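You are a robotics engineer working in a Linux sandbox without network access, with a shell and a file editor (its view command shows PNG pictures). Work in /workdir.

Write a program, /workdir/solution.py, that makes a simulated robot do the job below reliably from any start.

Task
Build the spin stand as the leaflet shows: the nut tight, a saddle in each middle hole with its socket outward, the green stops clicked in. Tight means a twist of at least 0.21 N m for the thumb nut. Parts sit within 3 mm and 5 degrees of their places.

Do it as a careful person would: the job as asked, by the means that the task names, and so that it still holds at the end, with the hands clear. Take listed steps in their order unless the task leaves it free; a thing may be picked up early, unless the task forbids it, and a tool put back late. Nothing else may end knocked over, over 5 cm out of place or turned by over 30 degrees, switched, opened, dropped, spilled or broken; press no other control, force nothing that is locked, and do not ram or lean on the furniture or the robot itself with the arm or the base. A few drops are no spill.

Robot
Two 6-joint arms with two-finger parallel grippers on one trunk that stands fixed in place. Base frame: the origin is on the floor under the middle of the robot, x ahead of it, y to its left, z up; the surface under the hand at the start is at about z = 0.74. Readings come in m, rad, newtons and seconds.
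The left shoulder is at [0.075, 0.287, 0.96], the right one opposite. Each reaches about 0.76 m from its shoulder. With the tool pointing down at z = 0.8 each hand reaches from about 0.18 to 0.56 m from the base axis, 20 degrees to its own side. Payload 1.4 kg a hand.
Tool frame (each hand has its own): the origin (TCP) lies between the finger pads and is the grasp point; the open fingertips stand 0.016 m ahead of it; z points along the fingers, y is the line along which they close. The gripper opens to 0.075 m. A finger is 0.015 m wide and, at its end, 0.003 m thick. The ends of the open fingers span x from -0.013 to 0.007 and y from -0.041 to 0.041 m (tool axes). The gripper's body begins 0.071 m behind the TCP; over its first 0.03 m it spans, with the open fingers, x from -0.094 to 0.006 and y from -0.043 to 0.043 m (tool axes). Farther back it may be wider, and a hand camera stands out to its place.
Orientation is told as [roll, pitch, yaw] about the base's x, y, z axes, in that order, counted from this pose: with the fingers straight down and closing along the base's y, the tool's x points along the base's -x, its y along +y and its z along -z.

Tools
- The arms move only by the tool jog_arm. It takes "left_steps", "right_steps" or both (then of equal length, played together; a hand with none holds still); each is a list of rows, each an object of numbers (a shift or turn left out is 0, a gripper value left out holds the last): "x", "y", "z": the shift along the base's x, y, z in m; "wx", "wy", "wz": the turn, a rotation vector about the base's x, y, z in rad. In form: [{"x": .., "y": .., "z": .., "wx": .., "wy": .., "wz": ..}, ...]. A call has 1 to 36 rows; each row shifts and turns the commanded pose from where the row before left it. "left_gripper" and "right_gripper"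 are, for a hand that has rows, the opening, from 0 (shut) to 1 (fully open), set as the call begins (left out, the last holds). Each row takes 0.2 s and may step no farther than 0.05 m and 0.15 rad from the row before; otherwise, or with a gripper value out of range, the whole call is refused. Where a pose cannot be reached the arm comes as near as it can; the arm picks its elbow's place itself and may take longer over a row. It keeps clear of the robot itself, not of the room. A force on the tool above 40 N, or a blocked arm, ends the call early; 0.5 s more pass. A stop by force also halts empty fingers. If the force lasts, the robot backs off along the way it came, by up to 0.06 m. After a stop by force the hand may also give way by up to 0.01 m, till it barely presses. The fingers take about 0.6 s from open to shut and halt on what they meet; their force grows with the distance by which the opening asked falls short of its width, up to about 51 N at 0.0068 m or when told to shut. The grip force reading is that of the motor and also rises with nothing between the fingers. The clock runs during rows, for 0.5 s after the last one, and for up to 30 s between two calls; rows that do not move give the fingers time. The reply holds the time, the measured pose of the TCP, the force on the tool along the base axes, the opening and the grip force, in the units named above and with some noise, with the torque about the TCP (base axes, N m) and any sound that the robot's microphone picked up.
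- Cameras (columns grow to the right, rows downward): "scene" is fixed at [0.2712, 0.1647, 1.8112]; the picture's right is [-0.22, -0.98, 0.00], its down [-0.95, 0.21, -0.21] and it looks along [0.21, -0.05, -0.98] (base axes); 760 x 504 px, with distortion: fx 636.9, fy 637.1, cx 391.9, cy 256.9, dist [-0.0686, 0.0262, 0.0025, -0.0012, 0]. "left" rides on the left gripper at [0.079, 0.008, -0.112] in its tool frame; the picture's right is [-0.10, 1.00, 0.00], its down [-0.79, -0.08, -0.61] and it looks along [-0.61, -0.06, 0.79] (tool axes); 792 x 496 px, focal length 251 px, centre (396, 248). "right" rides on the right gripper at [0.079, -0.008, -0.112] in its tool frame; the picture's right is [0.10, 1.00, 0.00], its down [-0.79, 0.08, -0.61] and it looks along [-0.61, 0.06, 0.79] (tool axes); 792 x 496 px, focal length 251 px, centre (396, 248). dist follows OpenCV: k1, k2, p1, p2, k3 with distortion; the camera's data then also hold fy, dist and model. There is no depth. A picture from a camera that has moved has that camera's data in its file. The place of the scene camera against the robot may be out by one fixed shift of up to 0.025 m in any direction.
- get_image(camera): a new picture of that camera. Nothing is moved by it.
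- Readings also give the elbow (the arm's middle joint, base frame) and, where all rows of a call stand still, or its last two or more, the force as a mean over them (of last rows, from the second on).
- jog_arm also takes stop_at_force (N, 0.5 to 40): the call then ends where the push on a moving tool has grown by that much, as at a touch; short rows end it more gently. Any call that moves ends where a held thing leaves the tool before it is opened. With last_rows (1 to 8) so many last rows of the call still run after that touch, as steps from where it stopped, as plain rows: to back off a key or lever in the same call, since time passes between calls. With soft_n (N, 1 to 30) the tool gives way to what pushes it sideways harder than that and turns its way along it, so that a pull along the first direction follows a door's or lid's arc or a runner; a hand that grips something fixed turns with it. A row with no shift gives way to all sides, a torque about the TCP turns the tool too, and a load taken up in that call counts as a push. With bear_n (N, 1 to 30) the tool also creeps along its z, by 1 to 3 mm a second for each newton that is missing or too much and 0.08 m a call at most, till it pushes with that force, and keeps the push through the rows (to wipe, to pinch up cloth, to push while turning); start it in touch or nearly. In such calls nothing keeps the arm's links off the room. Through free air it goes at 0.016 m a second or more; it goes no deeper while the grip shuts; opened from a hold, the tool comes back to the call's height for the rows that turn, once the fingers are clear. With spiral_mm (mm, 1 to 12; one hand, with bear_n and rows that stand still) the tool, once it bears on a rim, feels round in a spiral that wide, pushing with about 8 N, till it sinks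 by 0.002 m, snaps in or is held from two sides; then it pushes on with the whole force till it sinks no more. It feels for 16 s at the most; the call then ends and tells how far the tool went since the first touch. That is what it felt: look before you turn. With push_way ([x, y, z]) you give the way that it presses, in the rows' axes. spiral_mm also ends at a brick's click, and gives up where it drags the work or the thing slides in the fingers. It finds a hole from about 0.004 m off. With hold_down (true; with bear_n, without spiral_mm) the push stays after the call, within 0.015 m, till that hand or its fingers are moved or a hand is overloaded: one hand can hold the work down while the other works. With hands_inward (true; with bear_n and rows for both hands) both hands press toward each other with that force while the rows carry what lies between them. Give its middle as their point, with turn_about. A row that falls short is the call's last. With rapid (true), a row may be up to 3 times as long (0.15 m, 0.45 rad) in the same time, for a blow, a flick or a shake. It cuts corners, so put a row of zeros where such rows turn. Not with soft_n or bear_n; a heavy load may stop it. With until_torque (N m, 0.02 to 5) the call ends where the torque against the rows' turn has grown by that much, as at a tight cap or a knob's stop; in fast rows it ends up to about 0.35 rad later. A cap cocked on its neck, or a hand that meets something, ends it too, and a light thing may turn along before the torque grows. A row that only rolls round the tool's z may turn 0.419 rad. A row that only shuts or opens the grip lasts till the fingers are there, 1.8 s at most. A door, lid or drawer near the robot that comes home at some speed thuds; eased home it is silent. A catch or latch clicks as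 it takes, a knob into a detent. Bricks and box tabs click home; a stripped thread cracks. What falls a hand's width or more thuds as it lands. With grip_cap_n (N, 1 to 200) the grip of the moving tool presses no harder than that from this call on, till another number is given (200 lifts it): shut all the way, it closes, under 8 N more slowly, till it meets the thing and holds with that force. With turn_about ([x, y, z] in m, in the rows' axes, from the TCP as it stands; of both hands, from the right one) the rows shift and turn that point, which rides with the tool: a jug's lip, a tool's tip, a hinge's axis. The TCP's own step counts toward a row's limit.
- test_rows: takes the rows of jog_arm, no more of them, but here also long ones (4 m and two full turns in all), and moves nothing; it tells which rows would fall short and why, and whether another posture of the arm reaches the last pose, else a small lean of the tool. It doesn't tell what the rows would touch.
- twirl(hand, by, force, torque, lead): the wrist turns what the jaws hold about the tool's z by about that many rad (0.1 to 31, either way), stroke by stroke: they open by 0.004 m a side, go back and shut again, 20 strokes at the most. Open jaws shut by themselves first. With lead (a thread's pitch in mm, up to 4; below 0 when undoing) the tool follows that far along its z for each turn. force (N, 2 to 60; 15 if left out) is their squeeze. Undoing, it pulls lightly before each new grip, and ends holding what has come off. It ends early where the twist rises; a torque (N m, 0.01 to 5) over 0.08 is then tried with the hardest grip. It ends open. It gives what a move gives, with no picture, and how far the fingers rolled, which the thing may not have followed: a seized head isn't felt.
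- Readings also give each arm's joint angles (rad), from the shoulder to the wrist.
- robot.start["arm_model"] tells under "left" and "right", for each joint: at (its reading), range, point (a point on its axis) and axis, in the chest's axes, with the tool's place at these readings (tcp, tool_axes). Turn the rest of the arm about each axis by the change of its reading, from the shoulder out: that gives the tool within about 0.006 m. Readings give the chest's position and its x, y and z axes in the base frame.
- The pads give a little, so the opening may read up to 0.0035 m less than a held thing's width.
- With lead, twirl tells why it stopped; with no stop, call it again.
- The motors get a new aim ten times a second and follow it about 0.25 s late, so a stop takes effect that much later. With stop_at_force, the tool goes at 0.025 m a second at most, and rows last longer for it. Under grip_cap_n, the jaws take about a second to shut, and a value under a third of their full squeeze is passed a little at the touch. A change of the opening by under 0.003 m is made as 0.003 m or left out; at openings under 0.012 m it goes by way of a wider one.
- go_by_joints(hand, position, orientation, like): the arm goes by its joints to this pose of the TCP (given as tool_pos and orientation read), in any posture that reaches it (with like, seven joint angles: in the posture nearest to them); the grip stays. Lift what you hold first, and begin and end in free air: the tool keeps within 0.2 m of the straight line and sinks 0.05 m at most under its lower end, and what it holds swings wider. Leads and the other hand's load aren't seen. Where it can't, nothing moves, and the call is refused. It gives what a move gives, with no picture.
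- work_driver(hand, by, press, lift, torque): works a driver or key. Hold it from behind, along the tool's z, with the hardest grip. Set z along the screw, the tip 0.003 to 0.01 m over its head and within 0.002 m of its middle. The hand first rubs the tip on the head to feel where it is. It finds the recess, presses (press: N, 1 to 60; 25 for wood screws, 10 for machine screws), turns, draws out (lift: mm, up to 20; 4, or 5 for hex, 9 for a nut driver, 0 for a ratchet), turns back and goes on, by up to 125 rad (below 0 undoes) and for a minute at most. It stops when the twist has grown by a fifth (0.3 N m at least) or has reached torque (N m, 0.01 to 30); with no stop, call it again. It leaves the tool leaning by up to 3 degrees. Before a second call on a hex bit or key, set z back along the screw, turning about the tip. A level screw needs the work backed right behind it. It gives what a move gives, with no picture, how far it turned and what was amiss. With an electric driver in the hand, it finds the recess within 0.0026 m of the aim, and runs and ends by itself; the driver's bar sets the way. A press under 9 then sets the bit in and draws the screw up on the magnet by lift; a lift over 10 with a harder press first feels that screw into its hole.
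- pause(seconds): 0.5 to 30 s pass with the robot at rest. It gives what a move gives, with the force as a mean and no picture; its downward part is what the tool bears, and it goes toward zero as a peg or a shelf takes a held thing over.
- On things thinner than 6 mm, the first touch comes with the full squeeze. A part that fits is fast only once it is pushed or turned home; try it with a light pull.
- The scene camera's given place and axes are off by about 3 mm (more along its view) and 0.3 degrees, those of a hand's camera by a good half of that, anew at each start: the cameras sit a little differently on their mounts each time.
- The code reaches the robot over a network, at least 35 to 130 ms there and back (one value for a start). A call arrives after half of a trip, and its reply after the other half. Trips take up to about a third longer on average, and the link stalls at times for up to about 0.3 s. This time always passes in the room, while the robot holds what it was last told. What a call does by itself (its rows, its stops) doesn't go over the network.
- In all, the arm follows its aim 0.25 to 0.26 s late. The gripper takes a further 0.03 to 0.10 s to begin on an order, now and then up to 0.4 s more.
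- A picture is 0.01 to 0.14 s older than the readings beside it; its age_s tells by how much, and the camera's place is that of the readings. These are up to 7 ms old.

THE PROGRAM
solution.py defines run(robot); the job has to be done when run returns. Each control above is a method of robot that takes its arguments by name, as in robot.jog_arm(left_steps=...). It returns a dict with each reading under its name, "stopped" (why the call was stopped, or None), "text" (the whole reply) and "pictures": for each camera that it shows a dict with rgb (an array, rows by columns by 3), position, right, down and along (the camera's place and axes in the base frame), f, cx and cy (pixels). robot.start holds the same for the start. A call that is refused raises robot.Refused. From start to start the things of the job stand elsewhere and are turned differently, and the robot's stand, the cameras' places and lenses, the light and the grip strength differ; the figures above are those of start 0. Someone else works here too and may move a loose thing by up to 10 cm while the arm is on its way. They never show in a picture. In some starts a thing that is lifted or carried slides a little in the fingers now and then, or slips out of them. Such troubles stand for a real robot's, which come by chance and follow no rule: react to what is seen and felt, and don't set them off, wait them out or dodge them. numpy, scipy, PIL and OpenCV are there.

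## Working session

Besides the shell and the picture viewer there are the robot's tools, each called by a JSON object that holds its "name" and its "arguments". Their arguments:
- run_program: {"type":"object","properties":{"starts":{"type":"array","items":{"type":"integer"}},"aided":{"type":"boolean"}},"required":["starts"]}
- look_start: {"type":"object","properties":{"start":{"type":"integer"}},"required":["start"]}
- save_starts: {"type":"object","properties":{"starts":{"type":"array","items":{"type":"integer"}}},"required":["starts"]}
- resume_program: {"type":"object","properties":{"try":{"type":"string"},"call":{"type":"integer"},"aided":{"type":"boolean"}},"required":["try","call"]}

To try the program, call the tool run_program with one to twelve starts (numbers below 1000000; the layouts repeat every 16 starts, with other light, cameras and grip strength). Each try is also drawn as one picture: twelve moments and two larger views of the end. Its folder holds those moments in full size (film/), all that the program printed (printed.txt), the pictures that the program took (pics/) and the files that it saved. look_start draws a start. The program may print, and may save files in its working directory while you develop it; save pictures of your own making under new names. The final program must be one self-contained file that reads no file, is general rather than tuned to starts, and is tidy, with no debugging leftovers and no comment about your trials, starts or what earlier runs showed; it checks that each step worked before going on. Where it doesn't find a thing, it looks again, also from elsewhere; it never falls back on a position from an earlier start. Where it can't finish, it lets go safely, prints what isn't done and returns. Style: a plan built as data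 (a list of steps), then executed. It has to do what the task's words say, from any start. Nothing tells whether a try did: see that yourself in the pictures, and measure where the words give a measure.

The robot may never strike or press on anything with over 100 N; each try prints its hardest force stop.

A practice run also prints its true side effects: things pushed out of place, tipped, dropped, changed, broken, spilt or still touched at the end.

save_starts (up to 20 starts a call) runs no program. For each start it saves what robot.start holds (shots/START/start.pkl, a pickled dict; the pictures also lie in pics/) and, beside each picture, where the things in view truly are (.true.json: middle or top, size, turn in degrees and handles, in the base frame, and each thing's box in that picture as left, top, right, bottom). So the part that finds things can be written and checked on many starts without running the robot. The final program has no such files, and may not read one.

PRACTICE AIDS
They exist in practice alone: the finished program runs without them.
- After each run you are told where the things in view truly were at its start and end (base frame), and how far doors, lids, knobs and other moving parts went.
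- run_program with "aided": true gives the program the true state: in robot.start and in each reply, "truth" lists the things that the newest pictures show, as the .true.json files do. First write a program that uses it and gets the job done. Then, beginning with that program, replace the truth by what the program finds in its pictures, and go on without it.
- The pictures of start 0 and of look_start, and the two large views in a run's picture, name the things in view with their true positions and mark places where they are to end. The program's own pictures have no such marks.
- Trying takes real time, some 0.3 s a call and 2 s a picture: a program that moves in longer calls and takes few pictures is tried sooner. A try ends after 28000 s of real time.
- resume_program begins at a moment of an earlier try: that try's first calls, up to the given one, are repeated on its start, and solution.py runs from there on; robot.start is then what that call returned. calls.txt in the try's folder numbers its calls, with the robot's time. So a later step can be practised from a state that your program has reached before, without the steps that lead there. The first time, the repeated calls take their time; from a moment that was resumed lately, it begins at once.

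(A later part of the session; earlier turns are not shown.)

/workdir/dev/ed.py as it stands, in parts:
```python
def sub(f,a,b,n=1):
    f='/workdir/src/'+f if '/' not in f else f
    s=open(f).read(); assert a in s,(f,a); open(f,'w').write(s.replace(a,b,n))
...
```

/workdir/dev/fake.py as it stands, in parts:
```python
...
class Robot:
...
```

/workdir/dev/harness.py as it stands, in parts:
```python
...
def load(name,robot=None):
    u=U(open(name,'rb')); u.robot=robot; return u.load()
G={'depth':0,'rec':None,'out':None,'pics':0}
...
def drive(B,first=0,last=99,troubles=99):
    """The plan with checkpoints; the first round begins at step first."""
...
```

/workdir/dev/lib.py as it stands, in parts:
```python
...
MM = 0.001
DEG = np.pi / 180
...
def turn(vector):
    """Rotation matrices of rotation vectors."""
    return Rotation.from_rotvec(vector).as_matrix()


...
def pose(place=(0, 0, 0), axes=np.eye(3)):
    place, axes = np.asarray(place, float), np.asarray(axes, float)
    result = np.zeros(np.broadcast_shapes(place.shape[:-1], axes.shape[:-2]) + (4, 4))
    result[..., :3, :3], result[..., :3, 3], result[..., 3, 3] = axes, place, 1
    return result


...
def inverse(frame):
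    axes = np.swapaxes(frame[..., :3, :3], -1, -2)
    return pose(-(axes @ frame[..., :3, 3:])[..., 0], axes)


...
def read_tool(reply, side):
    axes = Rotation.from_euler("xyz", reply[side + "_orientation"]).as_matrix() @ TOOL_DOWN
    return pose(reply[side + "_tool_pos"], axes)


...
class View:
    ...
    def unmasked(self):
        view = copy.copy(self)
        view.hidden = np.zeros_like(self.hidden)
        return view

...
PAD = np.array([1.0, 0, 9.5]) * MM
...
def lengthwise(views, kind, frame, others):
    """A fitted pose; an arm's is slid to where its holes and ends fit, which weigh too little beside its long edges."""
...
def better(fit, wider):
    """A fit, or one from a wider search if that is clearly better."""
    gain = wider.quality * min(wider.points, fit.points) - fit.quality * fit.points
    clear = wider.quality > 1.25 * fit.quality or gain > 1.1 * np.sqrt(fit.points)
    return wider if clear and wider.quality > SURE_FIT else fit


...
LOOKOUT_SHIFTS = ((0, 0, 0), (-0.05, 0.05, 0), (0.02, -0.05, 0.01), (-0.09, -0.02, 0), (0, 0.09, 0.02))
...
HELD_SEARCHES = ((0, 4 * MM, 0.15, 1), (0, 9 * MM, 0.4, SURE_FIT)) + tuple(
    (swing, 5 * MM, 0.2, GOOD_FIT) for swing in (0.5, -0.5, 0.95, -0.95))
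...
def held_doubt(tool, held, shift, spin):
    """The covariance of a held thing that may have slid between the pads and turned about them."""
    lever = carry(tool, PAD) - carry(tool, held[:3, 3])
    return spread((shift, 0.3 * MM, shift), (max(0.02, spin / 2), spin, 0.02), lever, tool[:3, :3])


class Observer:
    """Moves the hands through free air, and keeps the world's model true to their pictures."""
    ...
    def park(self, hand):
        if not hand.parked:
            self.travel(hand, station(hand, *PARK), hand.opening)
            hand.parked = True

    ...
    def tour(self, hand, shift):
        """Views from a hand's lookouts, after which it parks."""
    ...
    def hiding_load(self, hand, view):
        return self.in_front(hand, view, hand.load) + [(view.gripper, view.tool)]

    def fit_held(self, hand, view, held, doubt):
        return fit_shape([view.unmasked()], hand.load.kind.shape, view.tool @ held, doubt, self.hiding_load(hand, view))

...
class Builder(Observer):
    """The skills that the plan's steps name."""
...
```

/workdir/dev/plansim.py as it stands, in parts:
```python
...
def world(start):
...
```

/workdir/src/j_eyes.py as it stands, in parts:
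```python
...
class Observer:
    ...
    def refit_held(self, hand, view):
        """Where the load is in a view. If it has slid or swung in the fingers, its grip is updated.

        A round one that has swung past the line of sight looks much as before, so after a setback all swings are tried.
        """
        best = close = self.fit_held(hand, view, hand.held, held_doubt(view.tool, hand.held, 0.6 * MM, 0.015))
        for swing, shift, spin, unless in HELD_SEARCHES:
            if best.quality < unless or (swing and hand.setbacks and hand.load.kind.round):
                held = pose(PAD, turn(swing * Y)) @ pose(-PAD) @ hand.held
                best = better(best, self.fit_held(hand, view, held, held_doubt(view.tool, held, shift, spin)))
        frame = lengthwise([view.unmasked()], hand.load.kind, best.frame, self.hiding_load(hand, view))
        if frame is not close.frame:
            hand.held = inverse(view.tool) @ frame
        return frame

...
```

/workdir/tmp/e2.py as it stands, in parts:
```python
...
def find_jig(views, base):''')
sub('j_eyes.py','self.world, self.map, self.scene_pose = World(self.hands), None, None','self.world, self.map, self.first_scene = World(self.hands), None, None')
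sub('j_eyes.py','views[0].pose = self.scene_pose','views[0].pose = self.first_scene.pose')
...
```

```bash
cd /workdir; cat src/i_planning.py | sed -n 1,330p
```

```text
# ---------------------------------------------------------------- ways to take a thing

@dataclass
class Pinches:
    """Where the pads may hold a kind: rows of point (3), closing axis (3), width and cost.

    give is how much higher they still hold it. Pinches that cost ROUGH or more, and those that are
    slanted, rolled or skewed (degrees), serve only to put the thing down elsewhere.
    """
    rows: list
    give: float
    rolls: tuple = (0,)
    skews: tuple = (0, -12, 12, -24, 24, -35, 35)


ROUGH = 5
THIN = 12 * MM


def all_round(height, width, cost=0):
    return [(0, 0, height, np.cos(angle), np.sin(angle), 0, width, cost) for angle in steps_of(10, 180)]


ARM_PINCHES = Pinches([(x * end, 0, z, 0, 1, 0, 22, cost) for end in (-1, 1) for x, z, cost in (
    (20, 8.5, 0), (37, 7.5, 1), (50, 7.5, 2.5), (70, 7.5, ROUGH + 1), (90, 7.5, ROUGH + 3))]
    + [(x, 0, 5, 0, 0, 1, 10, ROUGH + abs(x) / 20) for x in (-85, -50, -25, 25, 50, 85)],
    4.5, (0, -6, 6, -11, 11, -15, 15, -20, 20, -26, 26), (0,))
PINCHES = {
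    RING: Pinches(all_round(4.5, 36), 3.5), CAGE: Pinches(all_round(5, 36), 2.5), DISC: Pinches(all_round(4.2, 40), 3.5),
    HUB: Pinches(all_round(49, 55.6), 3), NUT: Pinches(all_round(9, 31), 4),
    SILVER_ARM: ARM_PINCHES, BLACK_ARM: ARM_PINCHES,
    SADDLE: Pinches([(0, 0, 11, 0, 1, 0, 31.8, 0), (0, 0, 16, 1, 0, 0, 43.7, 1.5)], 5, (0, -8, 8)),
    PEG: Pinches(all_round(22, 15.8) + all_round(13, 15.8, ROUGH + 2) + all_round(27, 15.8, ROUGH + 2)
                 + [(0, 0, 14.6, 0, 0, 1, 29.3, ROUGH)], 3.5),
}
TURNING_PINCHES = Pinches([(x * end, 0, 7.5, 0, 1, 0, 22, cost) for end in (-1, 1) for x, cost in (
    (138, 0), (100, 0.2), (55, 0.4))], 3)


class Grips:
    """Tool poses that take a thing as it lies, and how it would then lie in the tool's frame.

    A thing turns into line with skewed pads as they shut, and a thin one with rolled pads too.
    """

    def __init__(self, thing, pinches, rough):
        rows = np.array([row for row in pinches.rows if rough or row[7] < ROUGH], float)
        rows = rows[np.abs(rows[:, 3:6] @ thing.frame[2, :3]) < (0.62 if rough else 0.22)]
        rolls, skews = (pinches.rolls, pinches.skews) if rough else ((0,), (0,))
        row, sign, lean, roll, skew = (values.ravel() for values in np.meshgrid(
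            np.arange(len(rows)), (-1, 1), np.arange(-40, 53, 4) * DEG, np.array(rolls) * DEG, np.array(skews) * DEG))
        points, axes = carry(thing.frame, rows[row, :3] * MM), sign[:, None] * rows[row, 3:6] @ thing.frame[:3, :3].T
        yaw, slant = np.arctan2(-axes[:, 0], axes[:, 1]), np.arcsin(axes[:, 2])
        self.width, self.give = rows[row, 6] * MM, pinches.give * MM
        points[:, 2] -= self.width / 2 * np.abs(np.sin(roll))
        self.tools, in_line = (pose(points - turned @ PAD, turned) for turned in (
            tool_axes(yaw + skew, lean, slant + roll), tool_axes(yaw, lean, slant + roll * (self.width > THIN))))
        self.held = inverse(in_line) @ thing.frame
        self.cost = (rows[row, 7] + ((lean - 8 * DEG) / (40 * DEG)) ** 2 + (slant / (20 * DEG)) ** 2
                     + (roll / (18 * DEG)) ** 2 + (skew / (15 * DEG)) ** 2)


# ---------------------------------------------------------------- planning among the things

TRUNK = Shape([box(None, (-100, 160), (-400, 400), (400, 970))])
COLUMN = np.array([5, 11, 19, 28, 38, 50, 64, 80, 100, 125]) * MM
SPARE = 0.7 * MM
DIRECT = 6.0
BOWS = np.random.default_rng(0).normal(0, 0.3, (16, 6)) * (np.arange(16) > 0)[:, None]
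SCREWING_HEIGHT = 120.5 * MM
SCREWING_OPENING = 48 * MM
TURNS = tuple(np.array([0, -30, 30, -60, 60, -90, 90, -120, 120, -150, 150, 180]) * DEG)


@dataclass
class Move:
    """A way to take a thing and to set it down, after turning the rotor by turn.

    spots are poses on the table with their costs, if the thing is only to be laid elsewhere.
    """
    hand: Hand
    thing: Thing
    tool: np.ndarray = None
    opening: float = None
    width: float = None
    held: np.ndarray = None
    turn: float = 0.0
    cost: float = 0.0
    spots: tuple = None


def posture_cost(hand, tools, firmness=1):
    """The cost of tool poses that leave the joints little room, or are like ones at which a step has failed."""
    room = hand.room(tools)
    cost = np.where(room > 0.02 + 0.02 * firmness, firmness * (np.maximum(0.3 - room, 0) / 0.2) ** 2, np.inf)
    for tool in hand.setbacks:
        cost = cost + 2.5 * ((length((tools - tool)[..., :2, 3]) < 0.04) & ((tools * tool)[..., :3, :3].sum((-1, -2)) > 2.9))
    return cost


def seat_cost(hand, tools, frames, seat):
    """The cost of setting a thing down: best with the camera well above it, and the fingers steep."""
    sight = unit((tools @ hand.errors.eye)[..., :3, 3] - frames[..., :3, 3])
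    posture = np.maximum(*(posture_cost(hand, shifted(tools, height * Z), 3) for height in (0, seat.travel + 8 * MM)))
    return (posture + (np.arccos(np.clip(sight[..., 2], -1, 1)) / (55 * DEG)) ** 4
            + (np.arccos(np.clip(-tools[..., 2, 2], -1, 1)) / (60 * DEG)) ** 4)


def distances(points, obstacles):
    """How far points are from the obstacles and the table, which the fingertips may graze."""
    result = points[..., 2] - TABLE + 1.5 * MM
    for shape, frame in obstacles:
        result = np.minimum(result, shape.distance(frame, points))
    return result


def gripper_clearance(tools, opening, obstacles):
    middles, radii = gripper_balls(opening)
    return (distances(carry(tools, middles), obstacles) - radii).min(-1)


def outer_balls(count=36):
    """The indices of some of the gripper's balls that lie far apart, the fingertips first."""
    middles = gripper_balls(0.04)[0]
    x, y, z = middles.T
    chosen = list(np.flatnonzero((z > 13 * MM) & (np.abs(y) > 0.021) & (np.abs(x - MM) > 4 * MM)))
    while len(chosen) < count:
        chosen.append(length(middles[:, None] - middles[chosen]).min(-1).argmax())
    return chosen


OUTER_BALLS = outer_balls()


def may_clear(tools, openings, obstacles, most):
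    """A quick first check of many tool poses: whether rising by most might set them free."""
    middles, radii = gripper_balls(openings, OUTER_BALLS)
    return (distances(carry(tools, middles), obstacles) - radii).min(-1, initial=1) + most > SPARE


def leaves_freely(tool, way, opening, obstacles):
    """Whether the gripper gets ever more room as it rises that way."""
    column = shifted(tool, np.outer(COLUMN, way))
    return (gripper_clearance(column, opening, obstacles) > np.minimum(0.1 * COLUMN, 8 * MM)).all()


def lifts_freely(tool, opening, obstacles):
    """Whether a tool that leaves freely along its fingers also does so straight up, as it does with a load."""
    return abs(tool[2, 1]) < 0.02 or leaves_freely(tool, Z, opening, obstacles)


def rise_to_clear(tool, opening, obstacles, most):
    """How far a tool pose has to rise to be free, and to leave freely along its fingers; None if it can't."""
    middles, radii = gripper_balls(opening)
    points = carry(tool, middles)
    room = distances(points, obstacles) - radii
    if room.min() + most < SPARE:
        return None
    rises, near = np.arange(0, max(most, 0) + 1e-6, 0.5 * MM), room < most + SPARE
    free = (distances(points[near] + np.outer(rises, Z)[:, None], obstacles) - radii[near] >= SPARE).all(-1)
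    if not free.any():
        return None
    rise = rises[free.argmax()]
    return rise if leaves_freely(shifted(tool, rise * Z), way_up(tool), opening, obstacles) else None


def arm_shapes(hand, joints, opening):
    """The gripper and the links of an arm, as the other one's obstacles."""
    places = link_frames(hand.side, joints + hand.errors.values[5:])[0]
    cube = np.array(list(itertools.product((-0.035, 0.035), repeat=3)))
    links = [Solid((places[first:first + 2, None] + cube).reshape(-1, 3)) for first in (1, 2, 3)]
    return [(gripper_bulk(opening), hand.errors.tool(joints)), (Shape(links), np.eye(4))]


def arm_clearance(hand, joints, opening, obstacles):
    """The clearance of the gripper, its load and the forearm for rows of joint angles."""
    middles, radii = gripper_balls(opening)
    if hand.load:
        edges = hand.load.kind.shape.edges
        load = carry(hand.held, edges[::len(edges) // 100 + 1, 0])
        middles, radii = np.vstack([middles, load]), np.r_[radii, np.zeros(len(load))]
    places = link_frames(hand.side, joints + hand.errors.values[5:])[0]
    forearm = np.linspace(places[:, 2], places[:, 3], 6, axis=1)
    points = np.concatenate([carry(hand.errors.tool(joints), middles), forearm], 1)
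    room = (distances(points, obstacles) - np.r_[radii, np.full(6, 0.04)]).min(-1)
    return np.minimum(room, joint_room(hand.side, joints) + 0.02)


def reaches_above(hand, tool, height):
    return hand.room(shifted(tool, height * Z)) > 0.02


class World:
    """The things on the table, and plans for moving among them."""

    def __init__(self, hands):
        self.hands, self.things, self.table = hands, [], None

    def all(self, kind, mounted=None):
        return [thing for thing in self.things if thing.kind is kind and mounted in (None, thing.mounted)]

    @property
    def axis(self):
        return self.all(BASE)[0].place

    @property
    def rotor(self):
        return [thing for thing in self.things if thing.mounted]

    def spin(self, angle):
        """The motion of the rotor as it turns by an angle."""
        return flat_pose(self.axis, angle) @ pose(-self.axis)

    def turn_rotor(self, angle):
        for thing in self.rotor:
            thing.frame = self.spin(angle) @ thing.frame

    def shift_stand(self, shift):
        for thing in self.rotor + self.all(BASE):
            thing.frame = shifted(thing.frame, shift * (1, 1, 0))

    def free_seats(self, seat):
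        """The carriers, with the poses on them, that no part has taken yet."""
        carriers = [thing for thing in self.things if thing.kind in seat.carriers and (thing.mounted or thing.kind is BASE)]
        mounted = self.all(seat.kind, True)
        return [(carrier, local) for carrier in carriers for local in seat.poses
                if all(length(thing.place - carry(carrier.frame, local[:3, 3])) > 8.5 * MM for thing in mounted)]

    def carrier_of(self, thing, seat):
        return min((other for other in self.rotor if other.kind in seat.carriers),
                   key=lambda other: other.kind.shape.distance(other.frame, thing.middle[None])[0])

    def seat_frames(self, seat):
        return np.array([carrier.frame @ local for carrier, local in self.free_seats(seat)])

    def next_seat(self):
        return next((seat for seat in SEATS if self.free_seats(seat)), None)

    def offsets(self, frames, seen):
        """The steps from poses on the rotor to a seen one, less what the arms' play on the hub accounts for."""
        spokes = frames[..., :3, 3] - self.axis
        play = np.cross(spokes, seen[:3, 3] - self.axis)[..., 2] / np.maximum(length(spokes[..., :2]), 0.09) ** 2
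        return step_between(self.spin(np.clip(play, -0.06, 0.06)) @ frames, seen)

    def settle(self, thing, seat):
        """Counts a thing as mounted if it sits in one of the free seats."""
        frames = self.seat_frames(seat)
        steps = self.offsets(frames, thing.frame)
        best = (length(steps[:, :3]) + 0.02 * length(steps[:, 3:])).argmin()
        if sits(steps[best], seat.slack):
            thing.frame, thing.mounted = frames[best], True

    def foreseen(self, seat):
        """The world as it will be when the saddles' or the stops' turn has come."""
        world = copy.copy(self)
        world.things = [thing for thing in self.things if thing.kind in (BASE, JIG, LEAFLET, PEG, seat.kind)]
        for earlier in (HUB_SEAT, SILVER_SEAT, BLACK_SEAT, NUT_SEAT) + (SADDLE_SEAT,) * 4 * (seat is PEG_SEAT):
            world.things.append(Thing(earlier.kind, world.seat_frames(earlier)[0], mounted=True))
        return world

    def shapes(self, *without, turn=0.0):
        """Shape and frame of all that stands on the table."""
        spin = self.spin(turn) if turn else np.eye(4)
        return [(thing.kind.shape, spin @ thing.frame if thing.mounted else thing.frame) for thing in self.things
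                if thing not in without and all(thing is not hand.load for hand in self.hands)]

    def obstacles(self, hand, *without, turn=0.0):
        others = [shape for other in self.hands if other is not hand and other.busy
                  for shape in arm_shapes(other, other.joints, other.opening)]
        return self.shapes(*without, turn=turn) + others + [(TRUNK, np.eye(4))]

    def route(self, hand, tool, opening):
        """Joint angles that lead to a pose: those up, and those across as low as is safe and down.

        The way across stays over the height of the loose parts, since they may have been moved. If need be, it is bowed.
        """
        tallest = 80 if self.all(HUB, False) and hand.load not in self.all(HUB) else 20
        layer = Shape([box(None, (190, 900), (-780, 780), (0, tallest))]), pose(TABLE * Z)
        obstacles, start, best = self.obstacles(hand), hand.aimed, (0, None)
        for bow, extra in itertools.product(BOWS, (0, 0.02, 0.045, 0.07, 0.1, 0.13, 0.17, 0.22)):
            if best[0] > (5 * MM if bow.any() else 12 * MM):
                break
            level = min(start[2, 3], tool[2, 3]) + extra
            up, down = (hand.joints_for(shifted(end, np.outer(np.linspace(0, max(level - end[2, 3], 0), 5), hand.way_up(end))))
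                        for end in (start, tool))
            part = np.linspace(0, 1, int((np.abs(down[-1] - up[-1]) + 2 * np.abs(bow)).max() / 0.04) + 2)[:, None]
            across = up[-1] + part * (down[-1] - up[-1]) + np.sin(np.pi * part) * bow
            room = min(arm_clearance(hand, across, width, obstacles).min() for width in {opening, hand.opening})
            room = min(room, max(arm_clearance(hand, across, opening, [layer]).min() + 7 * MM, 8 * MM))
            if room > best[0]:
                best = room, (up[1:], [*across[1:], *down[-2::-1]])
        if best[1] is None:
            raise Trouble(f"no free way for the {hand.side} hand")
        return best[1]

    def take(self, hand, thing, grips, index, turn):
        """The grip of that index, opened and raised as far as it has to be; None if it isn't free."""
        obstacles = self.obstacles(hand, turn=turn)
        for play in (14 * MM, 8 * MM, 22 * MM):
            opening = min(grips.width[index] + play, FULL_OPENING)
            dip = (opening - grips.width[index]) / 2 * abs(grips.tools[index][2, 1])
            rises = [rise_to_clear(grips.tools[index], opening - less, obstacles, grips.give + dip) for less in (0, 5 * MM)]
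            if None not in rises:
                rise = max(max(rises) - dip, 0)
                tool = shifted(grips.tools[index], rise * Z)
                held = shifted(grips.held[index], -rise * tool[2, :3])
                free = lifts_freely(tool, grips.width[index], self.obstacles(hand, thing, turn=turn))
                move = Move(hand, thing, tool, opening, grips.width[index], held, turn)
                return move if free and reaches_above(hand, tool, 0.03) else None
        return None

    def risk(self, move):
        """The cost of passing close by the rotor on the way down to a thing on the table."""
        if move.thing.aloft:
            return 0.0
        middles, radii = gripper_balls(move.opening)
        points = carry(shifted(move.tool, np.outer(COLUMN[::2], way_up(move.tool))), middles)
        room = min(((part.kind.shape.distance(self.spin(move.turn) @ part.frame, points) - radii).min()
                    for part in self.rotor), default=1)
        return 3 * max(1 - room / (12 * MM), 0)

    def in_sight(self, hand, tools, thing, turn):
        """Whether the camera sees a loose thing past the rotor, from just over these tool poses."""
        part = np.linspace(0.3, 1, 12)[:, None]
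        lines = thing.middle + part * ((tools @ hand.errors.eye)[:, None, :3, 3] + 15 * MM * Z - thing.middle)
        rotor = [(other.kind.shape, self.spin(turn) @ other.frame) for other in self.rotor]
        return (distances(lines, rotor) > 5 * MM + 15 * MM * (1 - part[:, 0])).all(-1)

    def gap(self, hand, thing, held, width, frame, drop, turn=0.0):
        """How far above a frame a held thing has to be let go; None if that is more than drop."""
```

```bash
cd /workdir/dev; (timeout 240 python3 fake.py 6n > /tmp/fk_a.txt 2>&1 &); sleep 45; tail -n 2 /tmp/ps_a.txt; cat /tmp/fk_a.txt
```

```text
6 [0.46 0.11] 51s E:gre11.2 bea0.5g4 bal2.0g5 bea1.5g2 red0.1 A:sil1.3 sil0.1g7 A:bla3.7 bla0.2g8 cla2.7g5 thu0.1 screw160 sad0.1 sad0.7 T60 sad0.1 T60 sad2.0g2 gre1.2[y100 l44 r0>y-60 l-46 r0 rm0.31,0.40] gre1.2[y-13 l44 r0>y100 l-46 r0 rm0.34,0.44] A:gre2.4 gre1.2[y60 l44 r0>y-80 l-46 r0 rm0.45,0.27] A:gre2.5 gre1.6[y-80 l44 r0>y100 l-46 r0 rm0.34,0.22]
7 [0.46 0.06] 32s E:gre3.4 bea1.3g4 bal1.3g4 bea1.4g2 red0.1 DRAG A:sil1.1 sil0.1g7 A:bla3.3 bla0.5g8 cla1.7g5 T30 thu0.2 screw160 sad0.1 sad0.1 sad1.9 T90 sad0.2 gre1.2[y-24 l44 r0>y-80 l-46 r-0 rm0.41,0.39] gre1.2[y100 l44 r0>y90 l-46 r0 rm0.30,0.54] gre2.2[y0 l44 r0>y-60 l-46 r-0 rm0.10,0.48] A:gre2.7 T60 gre1.2[y-100 l44 r0>y90 l-46 r-0 rm0.35,0.42]
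```

```bash
cd /workdir/dev; cat > /tmp/t_tour.py <<'EOF'
import sys; sys.path.insert(0,'/workdir/dev'); sys.argv=sys.argv[:1]
import fake, lib
from fake import *
import glob
starts=sorted(int(p.split('/')[-2]) for p in glob.glob('/workdir/shots/*/start.pkl'))
print(starts)
class R2(Robot):
    def __init__(s,start):
        Robot.__init__(s,start); s.start=pickle.load(open(f'/workdir/shots/{start}/start.pkl','rb')); s.T={h:read_tool(s.start,h) for h in('left','right')}
def look(s,hand): return None
Observer.look=look
for start in starts:
    R=R2(start); rec=Rec(R); G['rec']=rec; B=Builder(rec)
    try:
        for h in B.hands: B.park(h)
        if start in (0,):
            for h in B.hands: B.tour(h,np.zeros(3))
            W=world(start); B.world.things,B.world.table=W.things,W.table
            for sh in LOOKOUT_SHIFTS:
                for up in (0,0.04):
                    for h in B.hands: B.tour(h,sh+up*Z)
        print(start,'ok',rec.n,end='; ',flush=True)
    except Exception as e: print(start,'FAIL',repr(e))
EOF
timeout 200 python3 /tmp/t_tour.py; echo; cat /tmp/fk_a.txt
```

```text
[0, 1, 2, 3, 4, 5, 6, 7, 8, 9, 10, 11, 12, 13, 14, 15, 85, 90, 98, 101, 102, 103, 104, 109, 110]
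0 ok 134; 1 ok 2; 2 ok 2; 3 ok 2; 4 ok 2; 5 ok 2; 6 ok 2; 7 ok 2; 8 ok 2; 9 ok 2; 10 ok 2; 11 ok 2; 12 ok 2; 13 ok 2; 14 ok 2; 15 ok 2; 85 ok 2; 90 ok 2; 98 ok 2; 101 ok 2; 102 ok 2; 103 ok 2; 104 ok 2; 109 ok 2; 110 ok 2; 
```

```bash
cd /workdir/dev; ls ../runs | grep 041; cat harness.py | head -120; cat /tmp/fk_a.txt
```

```text
041_start100
041_start101
041_start102
041_start102r
041_start103
041_start103r
041_start104
041_start109
041_start109r
041_start110
041_start111
041_start97
041_start98
"""Development only: runs lib with tracing, checkpoints and resuming."""
import os,sys; sys.path.insert(0,'/workdir/dev')
from rec import *
import lib,traceback,functools,io,json
from lib import *
np.set_printoptions(precision=1,suppress=True,linewidth=200,floatmode='fixed')
KINDS={k.name:k for k in (BASE,JIG,LEAFLET)+PARTS}
class P(pickle.Pickler):
    def persistent_id(s,o):
        if isinstance(o,Kind): return ('k',o.name)
        if isinstance(o,Rec): return ('r',)
class U(pickle.Unpickler):
    robot=None
    def persistent_load(s,p): return KINDS[p[1]] if p[0]=='k' else s.robot
def save(B,name):
    for h in B.hands: h.reply=strip(h.reply)
    with open(name,'wb') as f: P(f).dump(B)
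def load(name,robot=None):
    u=U(open(name,'rb')); u.robot=robot; return u.load()
G={'depth':0,'rec':None,'out':None,'pics':0}
def say(*a):
    if G['out']: print(f"{G['rec'].n:4d}"+' '*G['depth'],*a,file=G['out'],flush=True)
def describe(T):
    z=T[:3,2]; y=T[:3,1]; yaw=np.arctan2(-y[0],y[1]); h=np.array([np.cos(yaw),np.sin(yaw),0])
    return f'{(T[:3,3]-TABLE*Z)*1e3} y{yaw/DEG:.0f} l{np.arctan2(z@h,-z[2])/DEG:.0f} r{np.arcsin(y[2])/DEG:.0f}'
def st(s): return f'{s[:3]*1e3}mm {s[3:]/DEG}deg'
def brief(a):
    if isinstance(a,Hand): return a.side
    if isinstance(a,Thing): return f'{a.kind.name}@{((a.place-TABLE*Z)*1e3).round().astype(int)}'+(f'U{a.frame[2,:3].round().astype(int)}' if a.upset else '')+'F'*bool(a.flipped)
    if isinstance(a,Seat): return a.kind.name
    if isinstance(a,Move): return f'[{a.hand.side} {brief(a.thing)} {describe(a.tool)} open{a.opening*1e3:.0f} turn{a.turn/DEG:.0f} c{a.cost:.1f}]' if a.hand else '[none]'
    if isinstance(a,np.ndarray): return describe(a) if a.shape==(4,4) else st(a) if a.shape==(6,) else str(a*1e3) if a.shape==(3,) else f'arr{a.shape}'
    if isinstance(a,(float,np.floating)): return f'{a:.4g}'
    if isinstance(a,(bool,np.bool_,int,str)): return str(a)
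    return '.'
def trace(cls,name,result=True):
    f=getattr(cls,name)
    @functools.wraps(f)
    def g(s,*a,**k):
        say(name,*[brief(x) for x in a]); G['depth']+=1
        try:
            r=f(s,*a,**k)
            if result and r is not None: say('->',brief(r))
            return r
        except Trouble as e:
            if not hasattr(e,'said'): say('SURPRISE' if isinstance(e,Surprise) else 'TROUBLE',e); e.said=1
            raise
        finally: G['depth']-=1
    setattr(cls,name,g)
def install():
    names={id(k.shape):k.name for k in KINDS.values()}
    f0=lib.fit_shape
    def fit(views,shape,frame,doubt,others=()):
        r=f0(views,shape,frame,doubt,others)
        if len(views)>1 and sys._getframe(2).f_code.co_name in ('offset_of','trial_'): say(f'  fit review {names[id(shape)]} q{r.quality:.2f} n{r.points} d{st(step_between(frame,r.frame))}')
        if len(views)==1 and hasattr(views[0],'call') and id(shape) in names and not G.get('quiet'):
            who=sys._getframe(1).f_code.co_name
            say(f'  fit {who} {names[id(shape)]} q{r.quality:.2f} n{r.points} d{st(step_between(frame,r.frame))}')
            G['rec'].note(kind=names[id(shape)],call=views[0].call,start=frame,frame=r.frame,quality=r.quality,who=who,doubt=doubt)
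        return r
    lib.fit_shape=fit
    l0=Observer.look
    def look(s,hand):
        v=l0(s,hand); v.call=G['rec'].n
        say(f'look {hand.side} hits {v.hits}/{len(v.marks)} sd{np.sqrt(np.trace(v.doubt[:3,:3]))*1e3:.2f} tool {describe(v.tool)} vs model {(v.tool-hand.tool)[:3,3]*1e3}')
        G['rec'].note(view=v.call,pose=v.pose,tool=v.tool,tone=v.table_tone,opening=hand.opening,held=hand.held if hand.load else None,load=hand.load.kind.name if hand.load else None,
                      things=[(t.kind.name,t.frame,t.mounted) for t in s.world.things if t is not hand.load],side=hand.side)
        return v
    Observer.look=look
    p0=Hand.play
    def play(s,aims,opening=None,**k):
        try: return p0(s,aims,opening,**k)
        finally:
            say(f'  {sys._getframe(2).f_code.co_name}.{sys._getframe(1).f_code.co_name} {s.side[0]} rows{len(aims)} trail{(s.tool-s.aimed)[:3,3]*1e3} F{s.force} Tz{s.reply[s.side+"_torque"][2]:.2f} open{s.opening*1e3:.1f}',
                *[f'{k}={v}' for k,v in s.reply.items() if k in('stopped','heard') and v])
    Hand.play=play
    for cls in (Observer,Builder):
        for n,f in list(vars(cls).items()):
            if callable(f) and not n.startswith('_') and n not in QUIET: trace(cls,n)
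    s0=lib.search
    def search(views,kind,count,others,*a):
        r=s0(views,kind,count,others,*a); say('search',kind.name,count,*[f'{brief(Thing(kind,f.frame))} q{f.quality:.2f}' for f in r]); return r
    lib.search=search
QUIET=('hiding_load','replanning','fill','travel','fit_mounted','look','in_front','fit_held','refit_held','refit_carrier','refit_lying','park','scene','find_loose_things','seek')
def begin(robot,resume=None):
    rec=Rec(robot); G['rec']=rec; G['out']=open('trace.txt','w'); install()
    if resume: B=load(f'/workdir/runs/{resume[0]}/state_{resume[1]}.pkl',rec); rec.n=B.call
    else: B=Builder(rec)
    return B
def checkpoint(B,name):
    B.call=G['rec'].n; save(B,f'state_{name}.pkl'); say(f'=== state {name} at call {B.call} cpu {time.process_time():.0f}')
class Enough(BaseException): pass
def drive(B,first=0,last=99,troubles=99):
    """The plan with checkpoints; the first round begins at step first."""
    S={'first':first,'n':0}
    m0=Builder.mount
    def mount(s,seat): m0(s,seat); checkpoint(s,f'm{len(s.world.rotor)}')
    Builder.mount=mount
    def wrap_step(i,name,skill):
        def f(b,*a):
            if i<S['first']: return
            S['first']=0
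            if i>last: raise Enough
            n=G['rec'].n; say('=== step',i,name)
            try: getattr(b,skill.__name__)(*a)
            except Exception as e:
                if not isinstance(e,Trouble): say('ERROR',traceback.format_exc()[-900:])
                S['n']+=1; checkpoint(b,f't{S["n"]}')
                if S['n']>=troubles: print('stop at trouble',e); raise Enough
                raise
            if G['rec'].n>n and skill.__name__ in ('survey','make_room','tighten'): checkpoint(b,f'{skill.__name__}{S["n"]}')
        return f
    try: carry_out(B,[(name,wrap_step(i,name,skill),*a) for i,(name,skill,*a) in enumerate(PLAN)])
    except Enough: pass
def guarded(B,f):
    try: f()
    except Exception: say(traceback.format_exc()[-700:] if not isinstance(sys.exc_info()[1],Trouble) else ''); print(traceback.format_exc()[-200:]); checkpoint(B,'error')
```

```bash
cd /workdir/dev; timeout 150 python3 replay.py 041_start104 110 > /tmp/r104.txt 2>&1; cat /tmp/r104.txt; grep -n "search\|ERROR\|TROUBLE\|SURPRISE\|=== \|DIVERGED" ../runs/041_start104r/trace.txt | cut -c1-220 | head -50; cat /tmp/fk_a.txt; python3 - <<'EOF'
import json,glob
f=glob.glob('/workdir/shots/104/pics/*scene*.true.json')[0]
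d=json.load(open(f))
for t in (d if isinstance(d,list) else d.get('things',d)): print({k:t[k] for k in t if k in('name','centre','middle','yaw','turn')})
EOF
```

```text
Trouble with the lower bearing ring: the bearing ring can't be set down as it is held
Trouble with freeing the hands: the right hand doesn't get to its goal
Trouble with freeing the hands: the right hand doesn't get to its goal
Trouble with freeing the hands: the right hand doesn't get to its goal
Trouble with freeing the hands: the right hand doesn't get to its goal
DIVERGED at 83 /workdir/runs/041_start104/pics/100_right.png scene
1:   0 === step 0 freeing the hands
5:   2 === step 1 looking over the table
44:  25   search base 1 base@[466  20   0] q0.55
45:  25  search leaflet 1 leaflet@[737  88   0] q0.66
46:  25  search red hub 1 red hub@[558 382   0] q0.72
47:  25  search silver arm 1 silver arm@[635 190  12] q0.70
48:  25  search black arm 1 black arm@[ 637 -148   12] q0.79
49:  25  search saddle 4 saddle@[481 214   0] q0.85 saddle@[576 167   0] q0.80 saddle@[340 115   0] q0.76 saddle@[373 328   0] q0.75
50:  25  search green stop 4 green stop@[ 338 -284    8] q0.81 green stop@[ 377 -390    8] q0.76 green stop@[ 685 -152    8] q0.71
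51:  25  search clamp disc 1 clamp disc@[ 562 -175   18] q0.70
52:  25  search bearing ring 2 bearing ring@[ 492 -105   18] q0.63 bearing ring@[ 492 -176   18] q0.63
53:  25  search ball cage 1 ball cage@[ 562 -105   18] q0.62
54:  25  search thumb nut 1 thumb nut@[ 321 -159    0] q0.85
55:  25 === state survey0 at call 25 cpu 18
56:  25 === step 2 making room for the rotor
58:  25 === step 3 the lower bearing ring
94:  38    SURPRISE the bearing ring has slid in the fingers
95:  38  TROUBLE the bearing ring can't be set down as it is held
96:  38 === state t1 at call 38 cpu 19
97:  38 === step 0 freeing the hands
115:  44    SURPRISE the right hand doesn't get to its goal
116:  44 === state t2 at call 44 cpu 20
117:  44 === step 0 freeing the hands
140:  56    SURPRISE the right hand doesn't get to its goal
141:  56 === state t3 at call 56 cpu 20
142:  56 === step 0 freeing the hands
160:  62    SURPRISE the right hand doesn't get to its goal
161:  62 === state t4 at call 62 cpu 20
162:  62 === step 0 freeing the hands
182:  70    SURPRISE the right hand doesn't get to its goal
183:  70 === state t5 at call 70 cpu 21
184:  70 === step 0 freeing the hands
216:  82 === step 1 looking over the table
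218:  83  DIVERGED /workdir/runs/041_start104/pics/100_right.png scene
{'name': 'bearing ring', 'centre': [0.483, -0.115, 0.76], 'yaw': -90.0}
{'name': 'ball cage', 'centre': [0.553, -0.115, 0.761], 'yaw': -90.0}
{'name': 'bearing ring', 'centre': [0.483, -0.185, 0.76], 'yaw': -90.0}
{'name': 'red hub', 'centre': [0.551, 0.369, 0.778], 'yaw': -14.0}
{'name': 'silver arm', 'centre': [0.628, 0.178, 0.757], 'yaw': -90.0}
{'name': 'black arm', 'centre': [0.628, -0.158, 0.757], 'yaw': -90.0}
{'name': 'clamp disc', 'centre': [0.553, -0.185, 0.76], 'yaw': -90.0}
{'name': 'yellow saddle', 'centre': [0.333, 0.105, 0.749], 'yaw': -65.0}
{'name': 'yellow saddle', 'centre': [0.367, 0.317, 0.749], 'yaw': 49.0}
{'name': 'yellow saddle', 'centre': [0.568, 0.155, 0.749], 'yaw': -151.0}
{'name': 'yellow saddle', 'centre': [0.474, 0.203, 0.749], 'yaw': 1.0}
{'name': 'thumb nut', 'centre': [0.313, -0.168, 0.746], 'yaw': 19.0}
{'name': 'green stop peg', 'centre': [0.691, -0.16, 0.748], 'yaw': -173.0}
{'name': 'green stop peg', 'centre': [0.332, -0.277, 0.748], 'yaw': -96.0}
{'name': 'green stop peg', 'centre': [0.704, -0.243, 0.748], 'yaw': -90.0}
{'name': 'green stop peg', 'centre': [0.358, -0.386, 0.748], 'yaw': -50.0}
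```

```bash
cd /workdir/dev; cat ../runs/041_start104/printed.txt; sed -n 56,100p ../runs/041_start104r/trace.txt | cut -c1-220; sed -n 24,48p ../runs/041_start104/calls.txt | cut -c1-150; cat /tmp/fk_a.txt; ps aux | grep fake | head -2
```

```text
Trouble with the green stops: the green stop can't be set down as it is held
Trouble with the green stops: the green stop is not where it was
The spin stand is built.
  25 === step 2 making room for the rotor
  25 make_room
  25 === step 3 the lower bearing ring
  25 mount bearing ring
  25  fetch bearing ring
  25   take [right bearing ring@[ 492 -105   18] [ 488.9 -102.0   31.1] y130 l-20 r0 open44 turn0 c0.8]
  25    reach [right bearing ring@[ 492 -105   18] [ 488.9 -102.0   31.1] y130 l-20 r0 open44 turn0 c0.8]
  25     go right [ 489.0 -102.0  111.1] y130 l-20 r0 0.044
  26        travel.follow r rows24 trail[-4.9  2.2 -1.0] F[0 0 0] Tz0.00 open44.0
  26     align right . [1.0 0.0 9.5] 2
  27      look right hits 40/49 sd0.49 tool [ 484.3 -100.1  110.3] y130 l-19 r-0 vs model [ 0.0 -0.0  0.0]
  27        fit fit_lying bearing ring q0.68 n84 d[ 0.0 -0.0  0.0]mm [-0.0 -0.0  0.0]deg
  28        align.sink_to r rows13 trail[-1.1  2.4  2.7] F[0 0 0] Tz0.00 open44.0
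  29      look right hits 29/31 sd0.45 tool [487.6 -98.7  46.0] y131 l-20 r0 vs model [-0.1  0.2 -0.1]
  29        fit fit_lying bearing ring q0.56 n115 d[0.2 0.3 0.1]mm [ 0.0 -0.0 -0.0]deg
  30        align.sink_to r rows8 trail[ 0.5  2.2 -0.9] F[0 0 0] Tz0.00 open44.0
  31      look right hits 27/29 sd0.43 tool [489.7 -99.6  39.9] y130 l-20 r-0 vs model [-0.1  0.1  0.1]
  31        fit fit_lying bearing ring q0.56 n118 d[ 0.0 -0.1  0.0]mm [-0.0 -0.0  0.0]deg
  31      -> [ 489.3 -101.9   40.6] y130 l-20 r0
  32       glide_to.follow r rows5 trail[ 0.3  1.1 -0.4] F[0 0 0] Tz0.00 open44.0
  33      take.set_opening r rows1 trail[ 1.8  0.8 -0.2] F[0 0 0] Tz0.00 open35.0
  33    find_grip right [  -0.5    0.0 -726.3] y132 l-14 r-15
  34     look right hits 24/26 sd0.42 tool [ 490.8 -100.9   30.8] y130 l-20 r-0 vs model [-0.1  0.1 -0.1]
  34       fit fit_held bearing ring q0.48 n120 d[1.8 0.5 0.1]mm [0.0 0.0 0.0]deg
  34     -> [   0.0    0.0 -726.5] y132 l-14 r-15
  35      glide_to.follow r rows4 trail[ 1.8  0.8 -0.2] F[0 0 0] Tz0.00 open35.0
  35   -> right
  35  set_down right bearing ring base@[466  20   0] [   0.0    0.0 -710.0] y160 l180 r0 0.0045 0
  35   go right [467.3  15.8 113.4] y-70 l-20 r-0 0.035
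  37      travel.follow r rows52 trail[ 1.2 -4.4 -0.5] F[0 0 0] Tz0.00 open35.0
  37   align right . [ 0.0  0.0 13.5] 3
  38    look right hits 36/40 sd0.50 tool [469.8  11.9 112.6] y-70 l-20 r-1 vs model [0.3 0.2 0.1]
  38      fit fit_held bearing ring q0.58 n120 d[ 0.1 -0.1  0.2]mm [-0.1 -0.0 -0.0]deg
  38      fit fit_held bearing ring q0.58 n121 d[-0.0  0.2  1.2]mm [1.7 0.5 0.0]deg
  38      fit fit_held bearing ring q0.59 n127 d[ 0.5 -1.4  1.3]mm [-21.4  -9.5  -0.2]deg
  38      fit fit_held bearing ring q0.73 n96 d[-0.5  1.6  0.7]mm [13.7  3.4 -0.7]deg
  38      fit fit_held bearing ring q0.58 n127 d[ 0.9 -2.5  0.4]mm [-44.4 -18.6  -0.0]deg
  38      fit fit_held bearing ring q0.59 n127 d[-1.0  2.9  0.5]mm [29.1  7.9 -1.1]deg
  38    SURPRISE the bearing ring has slid in the fingers
  38  TROUBLE the bearing ring can't be set down as it is held
  38 === state t1 at call 38 cpu 19
  38 === step 0 freeing the hands
  38 free_hands
  38  put_down right arr(859, 4, 4) arr(859,)
  39      (skipped jog_arm )
24 36.8 s get_image
25 40.9 s jog_arm
26 75.3 s jog_arm
27 75.4 s get_image
28 78.7 s jog_arm
29 78.7 s get_image
30 81.0 s jog_arm
31 81.1 s get_image
32 82.7 s jog_arm
33 83.7 s jog_arm
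34 83.8 s get_image
35 85.2 s jog_arm
36 93.4 s jog_arm
37 97.2 s jog_arm
38 97.3 s get_image
39 100.2 s jog_arm
40 100.3 s get_image
41 103.0 s jog_arm
42 103.1 s get_image
43 105.8 s jog_arm
44 105.9 s get_image
45 108.0 s jog_arm
46 109.6 s jog_arm
47 111.2 s jog_arm
48 112.9 s jog_arm
agent    24004  0.0  0.0   7696  3216 ?        S    20:08   0:00 timeout 240 python3 fake.py 6n
```

```bash
cd /workdir/dev; cat > /tmp/sw.py <<'EOF'
os.chdir(out+'2')
def refit_held(self,hand,view):
    close = best = self.fit_held(hand, view, hand.held, held_doubt(view.tool, hand.held, 0.6 * MM, 0.015))
    alts=[]
    for swing, shift, spin, unless in HELD_SEARCHES:
        held = pose(PAD, turn(swing * Y)) @ pose(-PAD) @ hand.held
        f=None
        if best.quality < unless or (swing and hand.load.kind.round):
            f=self.fit_held(hand, view, held, held_doubt(view.tool, held, shift, spin))
            if swing: alts.append(f)
        if best.quality < unless: best = better(best, f)
    if hand.load.kind.round:
        def ang(f): return np.arccos(np.clip(f.frame[:3,2]@best.frame[:3,2],-1,1))/DEG
        print(run,G['rec'].n,hand.load.kind.name,f'best q{best.quality:.2f} n{best.points} s{best.quality*best.points:.0f} |',' '.join(f'a{ang(f):.0f} q{f.quality:.2f} n{f.points} s{f.quality*f.points:.0f}{"*" if better(best,f) is f else ""};' for f in alts if ang(f)>8),flush=True)
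    frame = lengthwise([view.unmasked()], hand.load.kind, best.frame, self.hiding_load(hand, view))
    if frame is not close.frame:
        hand.held = inverse(view.tool) @ frame
    return frame
Observer.refit_held=refit_held
drive(B,troubles=99)
EOF
pkill -f fake.py; (timeout 200 python3 replay.py 041_start109 150 /tmp/sw.py > /tmp/sw109.txt 2>&1; timeout 200 python3 replay.py 041_start110 130 /tmp/sw.py > /tmp/sw110.txt 2>&1 ) & timeout 200 python3 replay.py 041_start104 130 /tmp/sw.py > /tmp/sw104.txt 2>&1; timeout 200 python3 replay.py 041_start98 130 /tmp/sw.py > /tmp/sw98.txt 2>&1; wait; cat /tmp/sw109.txt /tmp/sw104.txt /tmp/sw110.txt /tmp/sw98.txt | cut -c1-200
```

```text
041_start109 84 bearing ring best q0.67 n127 s84 | a47 q0.61 n130 s80; a49 q0.59 n131 s77;
041_start109 86 bearing ring best q0.63 n129 s82 | a47 q0.61 n127 s77; a48 q0.62 n129 s80;
041_start109 88 bearing ring best q0.69 n127 s87 | a48 q0.62 n127 s79; a49 q0.62 n130 s81;
041_start109 90 bearing ring best q0.66 n128 s85 | a48 q0.64 n130 s84; a32 q0.37 n111 s41; a49 q0.64 n129 s83;
041_start109 94 bearing ring best q0.58 n119 s69 | a49 q0.72 n125 s90*; a14 q0.49 n119 s59; a49 q0.77 n127 s97*;
041_start109 97 bearing ring best q0.59 n119 s70 | a42 q0.66 n129 s86; a36 q0.43 n90 s39; a47 q0.74 n130 s97*;
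041_start109 100 bearing ring best q0.48 n128 s62 | a13 q0.49 n127 s62; a49 q0.75 n132 s99*; a16 q0.44 n119 s52; a48 q0.72 n127 s92*;
041_start109 102 bearing ring best q0.51 n128 s66 | a12 q0.50 n128 s64; a48 q0.65 n136 s89*; a18 q0.44 n119 s52; a50 q0.71 n133 s94*;
041_start109 104 bearing ring best q0.53 n128 s67 | a8 q0.53 n123 s65; a45 q0.62 n124 s77; a20 q0.44 n118 s52; a48 q0.62 n130 s80;
041_start109 106 bearing ring best q0.54 n128 s70 | a14 q0.51 n125 s64; a49 q0.72 n128 s92*; a24 q0.41 n116 s47; a48 q0.73 n127 s92*;
041_start109 110 bearing ring best q0.57 n117 s67 | a12 q0.56 n117 s65; a46 q0.62 n126 s79; a26 q0.46 n102 s46; a48 q0.63 n136 s86;
041_start109 113 bearing ring best q0.57 n116 s66 | a14 q0.55 n117 s64; a46 q0.68 n126 s86*; a21 q0.43 n107 s46; a49 q0.68 n133 s91*;
041_start109 117 bearing ring best q0.46 n127 s59 | a14 q0.53 n126 s66; a48 q0.73 n129 s94*; a53 q0.25 n100 s25; a47 q0.65 n130 s84*;
041_start109 119 bearing ring best q0.50 n126 s63 | a13 q0.55 n125 s69; a46 q0.65 n127 s83*; a19 q0.43 n119 s52; a46 q0.67 n130 s87*;
041_start109 121 bearing ring best q0.48 n126 s60 | a14 q0.50 n125 s63; a47 q0.65 n130 s84*; a46 q0.35 n102 s36; a46 q0.62 n129 s80*;
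041_start109 123 bearing ring best q0.48 n126 s61 | a14 q0.53 n125 s66; a48 q0.68 n130 s88*; a26 q0.45 n117 s53; a47 q0.66 n130 s85*;
041_start109 127 bearing ring best q0.56 n118 s66 | a14 q0.57 n116 s67; a45 q0.65 n128 s83; a20 q0.48 n104 s50; a47 q0.67 n130 s87*;
041_start109 130 bearing ring best q0.02 n126 s3 | a35 q0.05 n99 s5; a32 q0.04 n120 s5; a63 q0.11 n82 s9; a52 q0.05 n128 s6;
DIVERGED at 134 /workdir/runs/041_start109/pics/160_scene.png left
Trouble with the lower bearing ring: diverged
041_start104 38 bearing ring best q0.58 n120 s69 | a15 q0.73 n96 s70*; a24 q0.59 n127 s74;
041_start104 40 bearing ring best q0.72 n120 s87 | a19 q0.66 n121 s80;
041_start104 42 bearing ring best q0.69 n119 s82 | a18 q0.78 n106 s82; a21 q0.67 n123 s82;
041_start104 44 bearing ring best q0.64 n119 s76 | a17 q0.86 n99 s85*; a21 q0.69 n122 s84;
041_start104 50 bearing ring best q0.68 n93 s63 | a23 q0.75 n90 s67; a10 q0.64 n96 s62; a27 q0.68 n93 s64;
041_start104 68 ball cage best q0.63 n113 s71 | a19 q0.41 n114 s47; a26 q0.63 n113 s71;
041_start104 70 ball cage best q0.63 n112 s71 | a23 q0.67 n111 s74; a16 q0.43 n113 s49; a25 q0.63 n114 s72;
041_start104 72 ball cage best q0.63 n113 s71 | a23 q0.63 n112 s71; a17 q0.41 n113 s46; a25 q0.60 n116 s70;
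041_start104 74 ball cage best q0.63 n113 s71 | a22 q0.62 n114 s71; a19 q0.40 n113 s45; a26 q0.59 n116 s68;
041_start104 80 ball cage best q0.62 n82 s51 | a26 q0.58 n71 s41; a47 q0.25 n64 s16; a35 q0.48 n59 s28;
041_start104 96 bearing ring best q0.56 n124 s69 | a36 q0.54 n123 s66; a32 q0.40 n110 s44; a39 q0.57 n127 s72;
041_start104 98 bearing ring best q0.61 n124 s75 | a21 q0.55 n116 s63; a34 q0.37 n109 s40; a42 q0.51 n127 s65;
041_start104 100 bearing ring best q0.62 n124 s77 | a32 q0.52 n124 s64; a29 q0.45 n118 s53; a42 q0.57 n125 s71;
041_start104 102 bearing ring best q0.59 n124 s74 | a8 q0.57 n128 s73; a22 q0.60 n106 s63; a31 q0.41 n111 s46; a40 q0.53 n126 s66;
041_start104 104 bearing ring best q0.57 n124 s71 | a9 q0.57 n129 s74; a38 q0.58 n124 s72; a25 q0.44 n117 s51; a41 q0.54 n127 s68;
041_start104 110 bearing ring best q0.56 n92 s52 | a13 q0.56 n98 s55; a40 q0.55 n100 s55; a31 q0.42 n84 s35; a42 q0.60 n96 s57;
041_start110 61 bearing ring best q0.54 n125 s68 | a19 q0.64 n104 s66; a24 q0.42 n121 s50; a26 q0.60 n126 s76;
041_start110 63 bearing ring best q0.59 n126 s74 | a26 q0.65 n125 s81; a24 q0.43 n121 s52; a28 q0.65 n129 s83;
041_start110 65 bearing ring best q0.60 n126 s75 | a24 q0.65 n111 s72; a28 q0.42 n115 s49; a26 q0.63 n127 s80;
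041_start110 67 bearing ring best q0.63 n127 s80 | a9 q0.74 n98 s73; a25 q0.45 n109 s49; a29 q0.61 n129 s78;
041_start110 69 bearing ring best q0.57 n126 s72 | a26 q0.66 n123 s82; a27 q0.41 n118 s49; a28 q0.63 n125 s79;
041_start110 75 bearing ring best q0.56 n97 s55 | a10 q0.53 n99 s52; a27 q0.69 n87 s60; a19 q0.53 n92 s49; a28 q0.68 n88 s60;
041_start110 91 ball cage best q0.68 n112 s76 | a70 q0.63 n86 s54; a56 q0.23 n92 s21;
041_start110 93 ball cage best q0.67 n111 s74 | a70 q0.57 n85 s48; a54 q0.29 n95 s27;
041_start110 95 ball cage best q0.62 n111 s68 | a66 q0.59 n83 s49; a60 q0.28 n94 s26;
041_start110 97 ball cage best q0.77 n106 s82 | a69 q0.61 n86 s53; a60 q0.27 n94 s26;
041_start110 99 ball cage best q0.71 n106 s76 | a66 q0.54 n84 s45; a63 q0.30 n108 s32;
041_start110 101 ball cage best q0.66 n110 s73 | a70 q0.62 n83 s51; a74 q0.24 n107 s25;
041_start110 104 ball cage best q0.76 n110 s83 | a70 q0.50 n88 s44; a24 q0.42 n122 s51;
041_start110 107 ball cage best q0.65 n109 s70 | a75 q0.54 n87 s47; a69 q0.22 n112 s25;
041_start110 109 ball cage best q0.68 n109 s74 | a73 q0.46 n87 s40; a72 q0.19 n118 s22;
041_start110 111 ball cage best q0.73 n109 s80 | a74 q0.53 n86 s46; a73 q0.21 n118 s25;
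041_start110 113 ball cage best q0.70 n109 s76 | a74 q0.50 n86 s43; a73 q0.20 n122 s24;
041_start110 115 ball cage best q0.72 n109 s78 | a65 q0.45 n82 s37; a74 q0.22 n122 s27;
041_start110 117 ball cage best q0.68 n109 s74 | a66 q0.49 n80 s39; a75 q0.21 n121 s25;
041_start110 119 ball cage best q0.76 n109 s83 | a65 q0.53 n82 s43; a75 q0.21 n111 s23;
041_start110 122 ball cage best q0.71 n109 s78 | a65 q0.50 n80 s40; a69 q0.19 n106 s20;
041_start110 125 ball cage best q0.65 n109 s71 | a75 q0.56 n83 s47; a63 q0.20 n113 s22;
041_start110 127 ball cage best q0.67 n109 s73 | a71 q0.53 n90 s48; a75 q0.22 n125 s28;
041_start110 129 ball cage best q0.66 n110 s73 | a65 q0.48 n82 s40; a59 q0.28 n111 s32;
```

```bash
cd /workdir/dev; cat > /tmp/e3.py <<'EOF'
import sys; sys.path.insert(0,'/workdir/dev')
from ed import *
sub('j_eyes.py','''            if best.quality < unless or (swing and hand.setbacks and hand.load.kind.round):
                held = pose(PAD, turn(swing * Y)) @ pose(-PAD) @ hand.held
                best = better(best, self.fit_held(hand, view, held, held_doubt(view.tool, held, shift, spin)))
''','''            if best.quality < unless or (swing and hand.setbacks and hand.load.kind.round):
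                held = pose(PAD, turn(swing * Y)) @ pose(-PAD) @ hand.held
                wider = self.fit_held(hand, view, held, held_doubt(view.tool, held, shift, spin))
                if best.quality < unless or wider.quality * wider.points > 1.27 * best.quality * best.points:
                    best = better(best, wider)
''')
EOF
python3 /tmp/e3.py; cd ..; python3 build.py; cd dev; ls ../runs | grep "start\(85\|90\)"; f(){ for r in "$@"; do timeout 100 python3 replay.py $r 27 > /dev/null 2>&1; echo $r $(grep "search" ../runs/${r}r/trace.txt | awk '{n=gsub(/@/,"@"); printf "%s%s:%d ", $3,$4,n}'); done; }; f 041_start98 041_start101 041_start102 > /tmp/a.txt & f 041_start103 041_start109 041_start110 > /tmp/b.txt; wait; cat /tmp/a.txt /tmp/b.txt
```

```text
039_start85
039_start85r
039_start85r2
039_start90
039_start90r
041_start98 base1:1 leaflet1:1 redhub:1 silverarm:1 blackarm:1 saddle4:4 greenstop:4 clampdisc:1 bearingring:2 ballcage:1 thumbnut:1
041_start101 base1:1 leaflet1:1 redhub:1 silverarm:1 blackarm:1 saddle4:4 greenstop:4 clampdisc:1 bearingring:2 ballcage:1 thumbnut:1
041_start102 base1:1 leaflet1:1 redhub:1 silverarm:1 blackarm:1 saddle4:3 greenstop:4 clampdisc:1 bearingring:2 ballcage:1 thumbnut:1
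041_start103 base1:1 leaflet1:1 redhub:1 silverarm:1 blackarm:1 saddle4:4 greenstop:4 clampdisc:1 bearingring:2 ballcage:1 thumbnut:1
041_start109 base1:1 leaflet1:1 redhub:1 silverarm:1 blackarm:1 saddle4:4 greenstop:4 clampdisc:1 bearingring:2 ballcage:1 thumbnut:1
041_start110 base1:1 leaflet1:1 redhub:1 silverarm:1 blackarm:1 saddle4:4 greenstop:4 clampdisc:1 bearingring:2 ballcage:1 thumbnut:1
```

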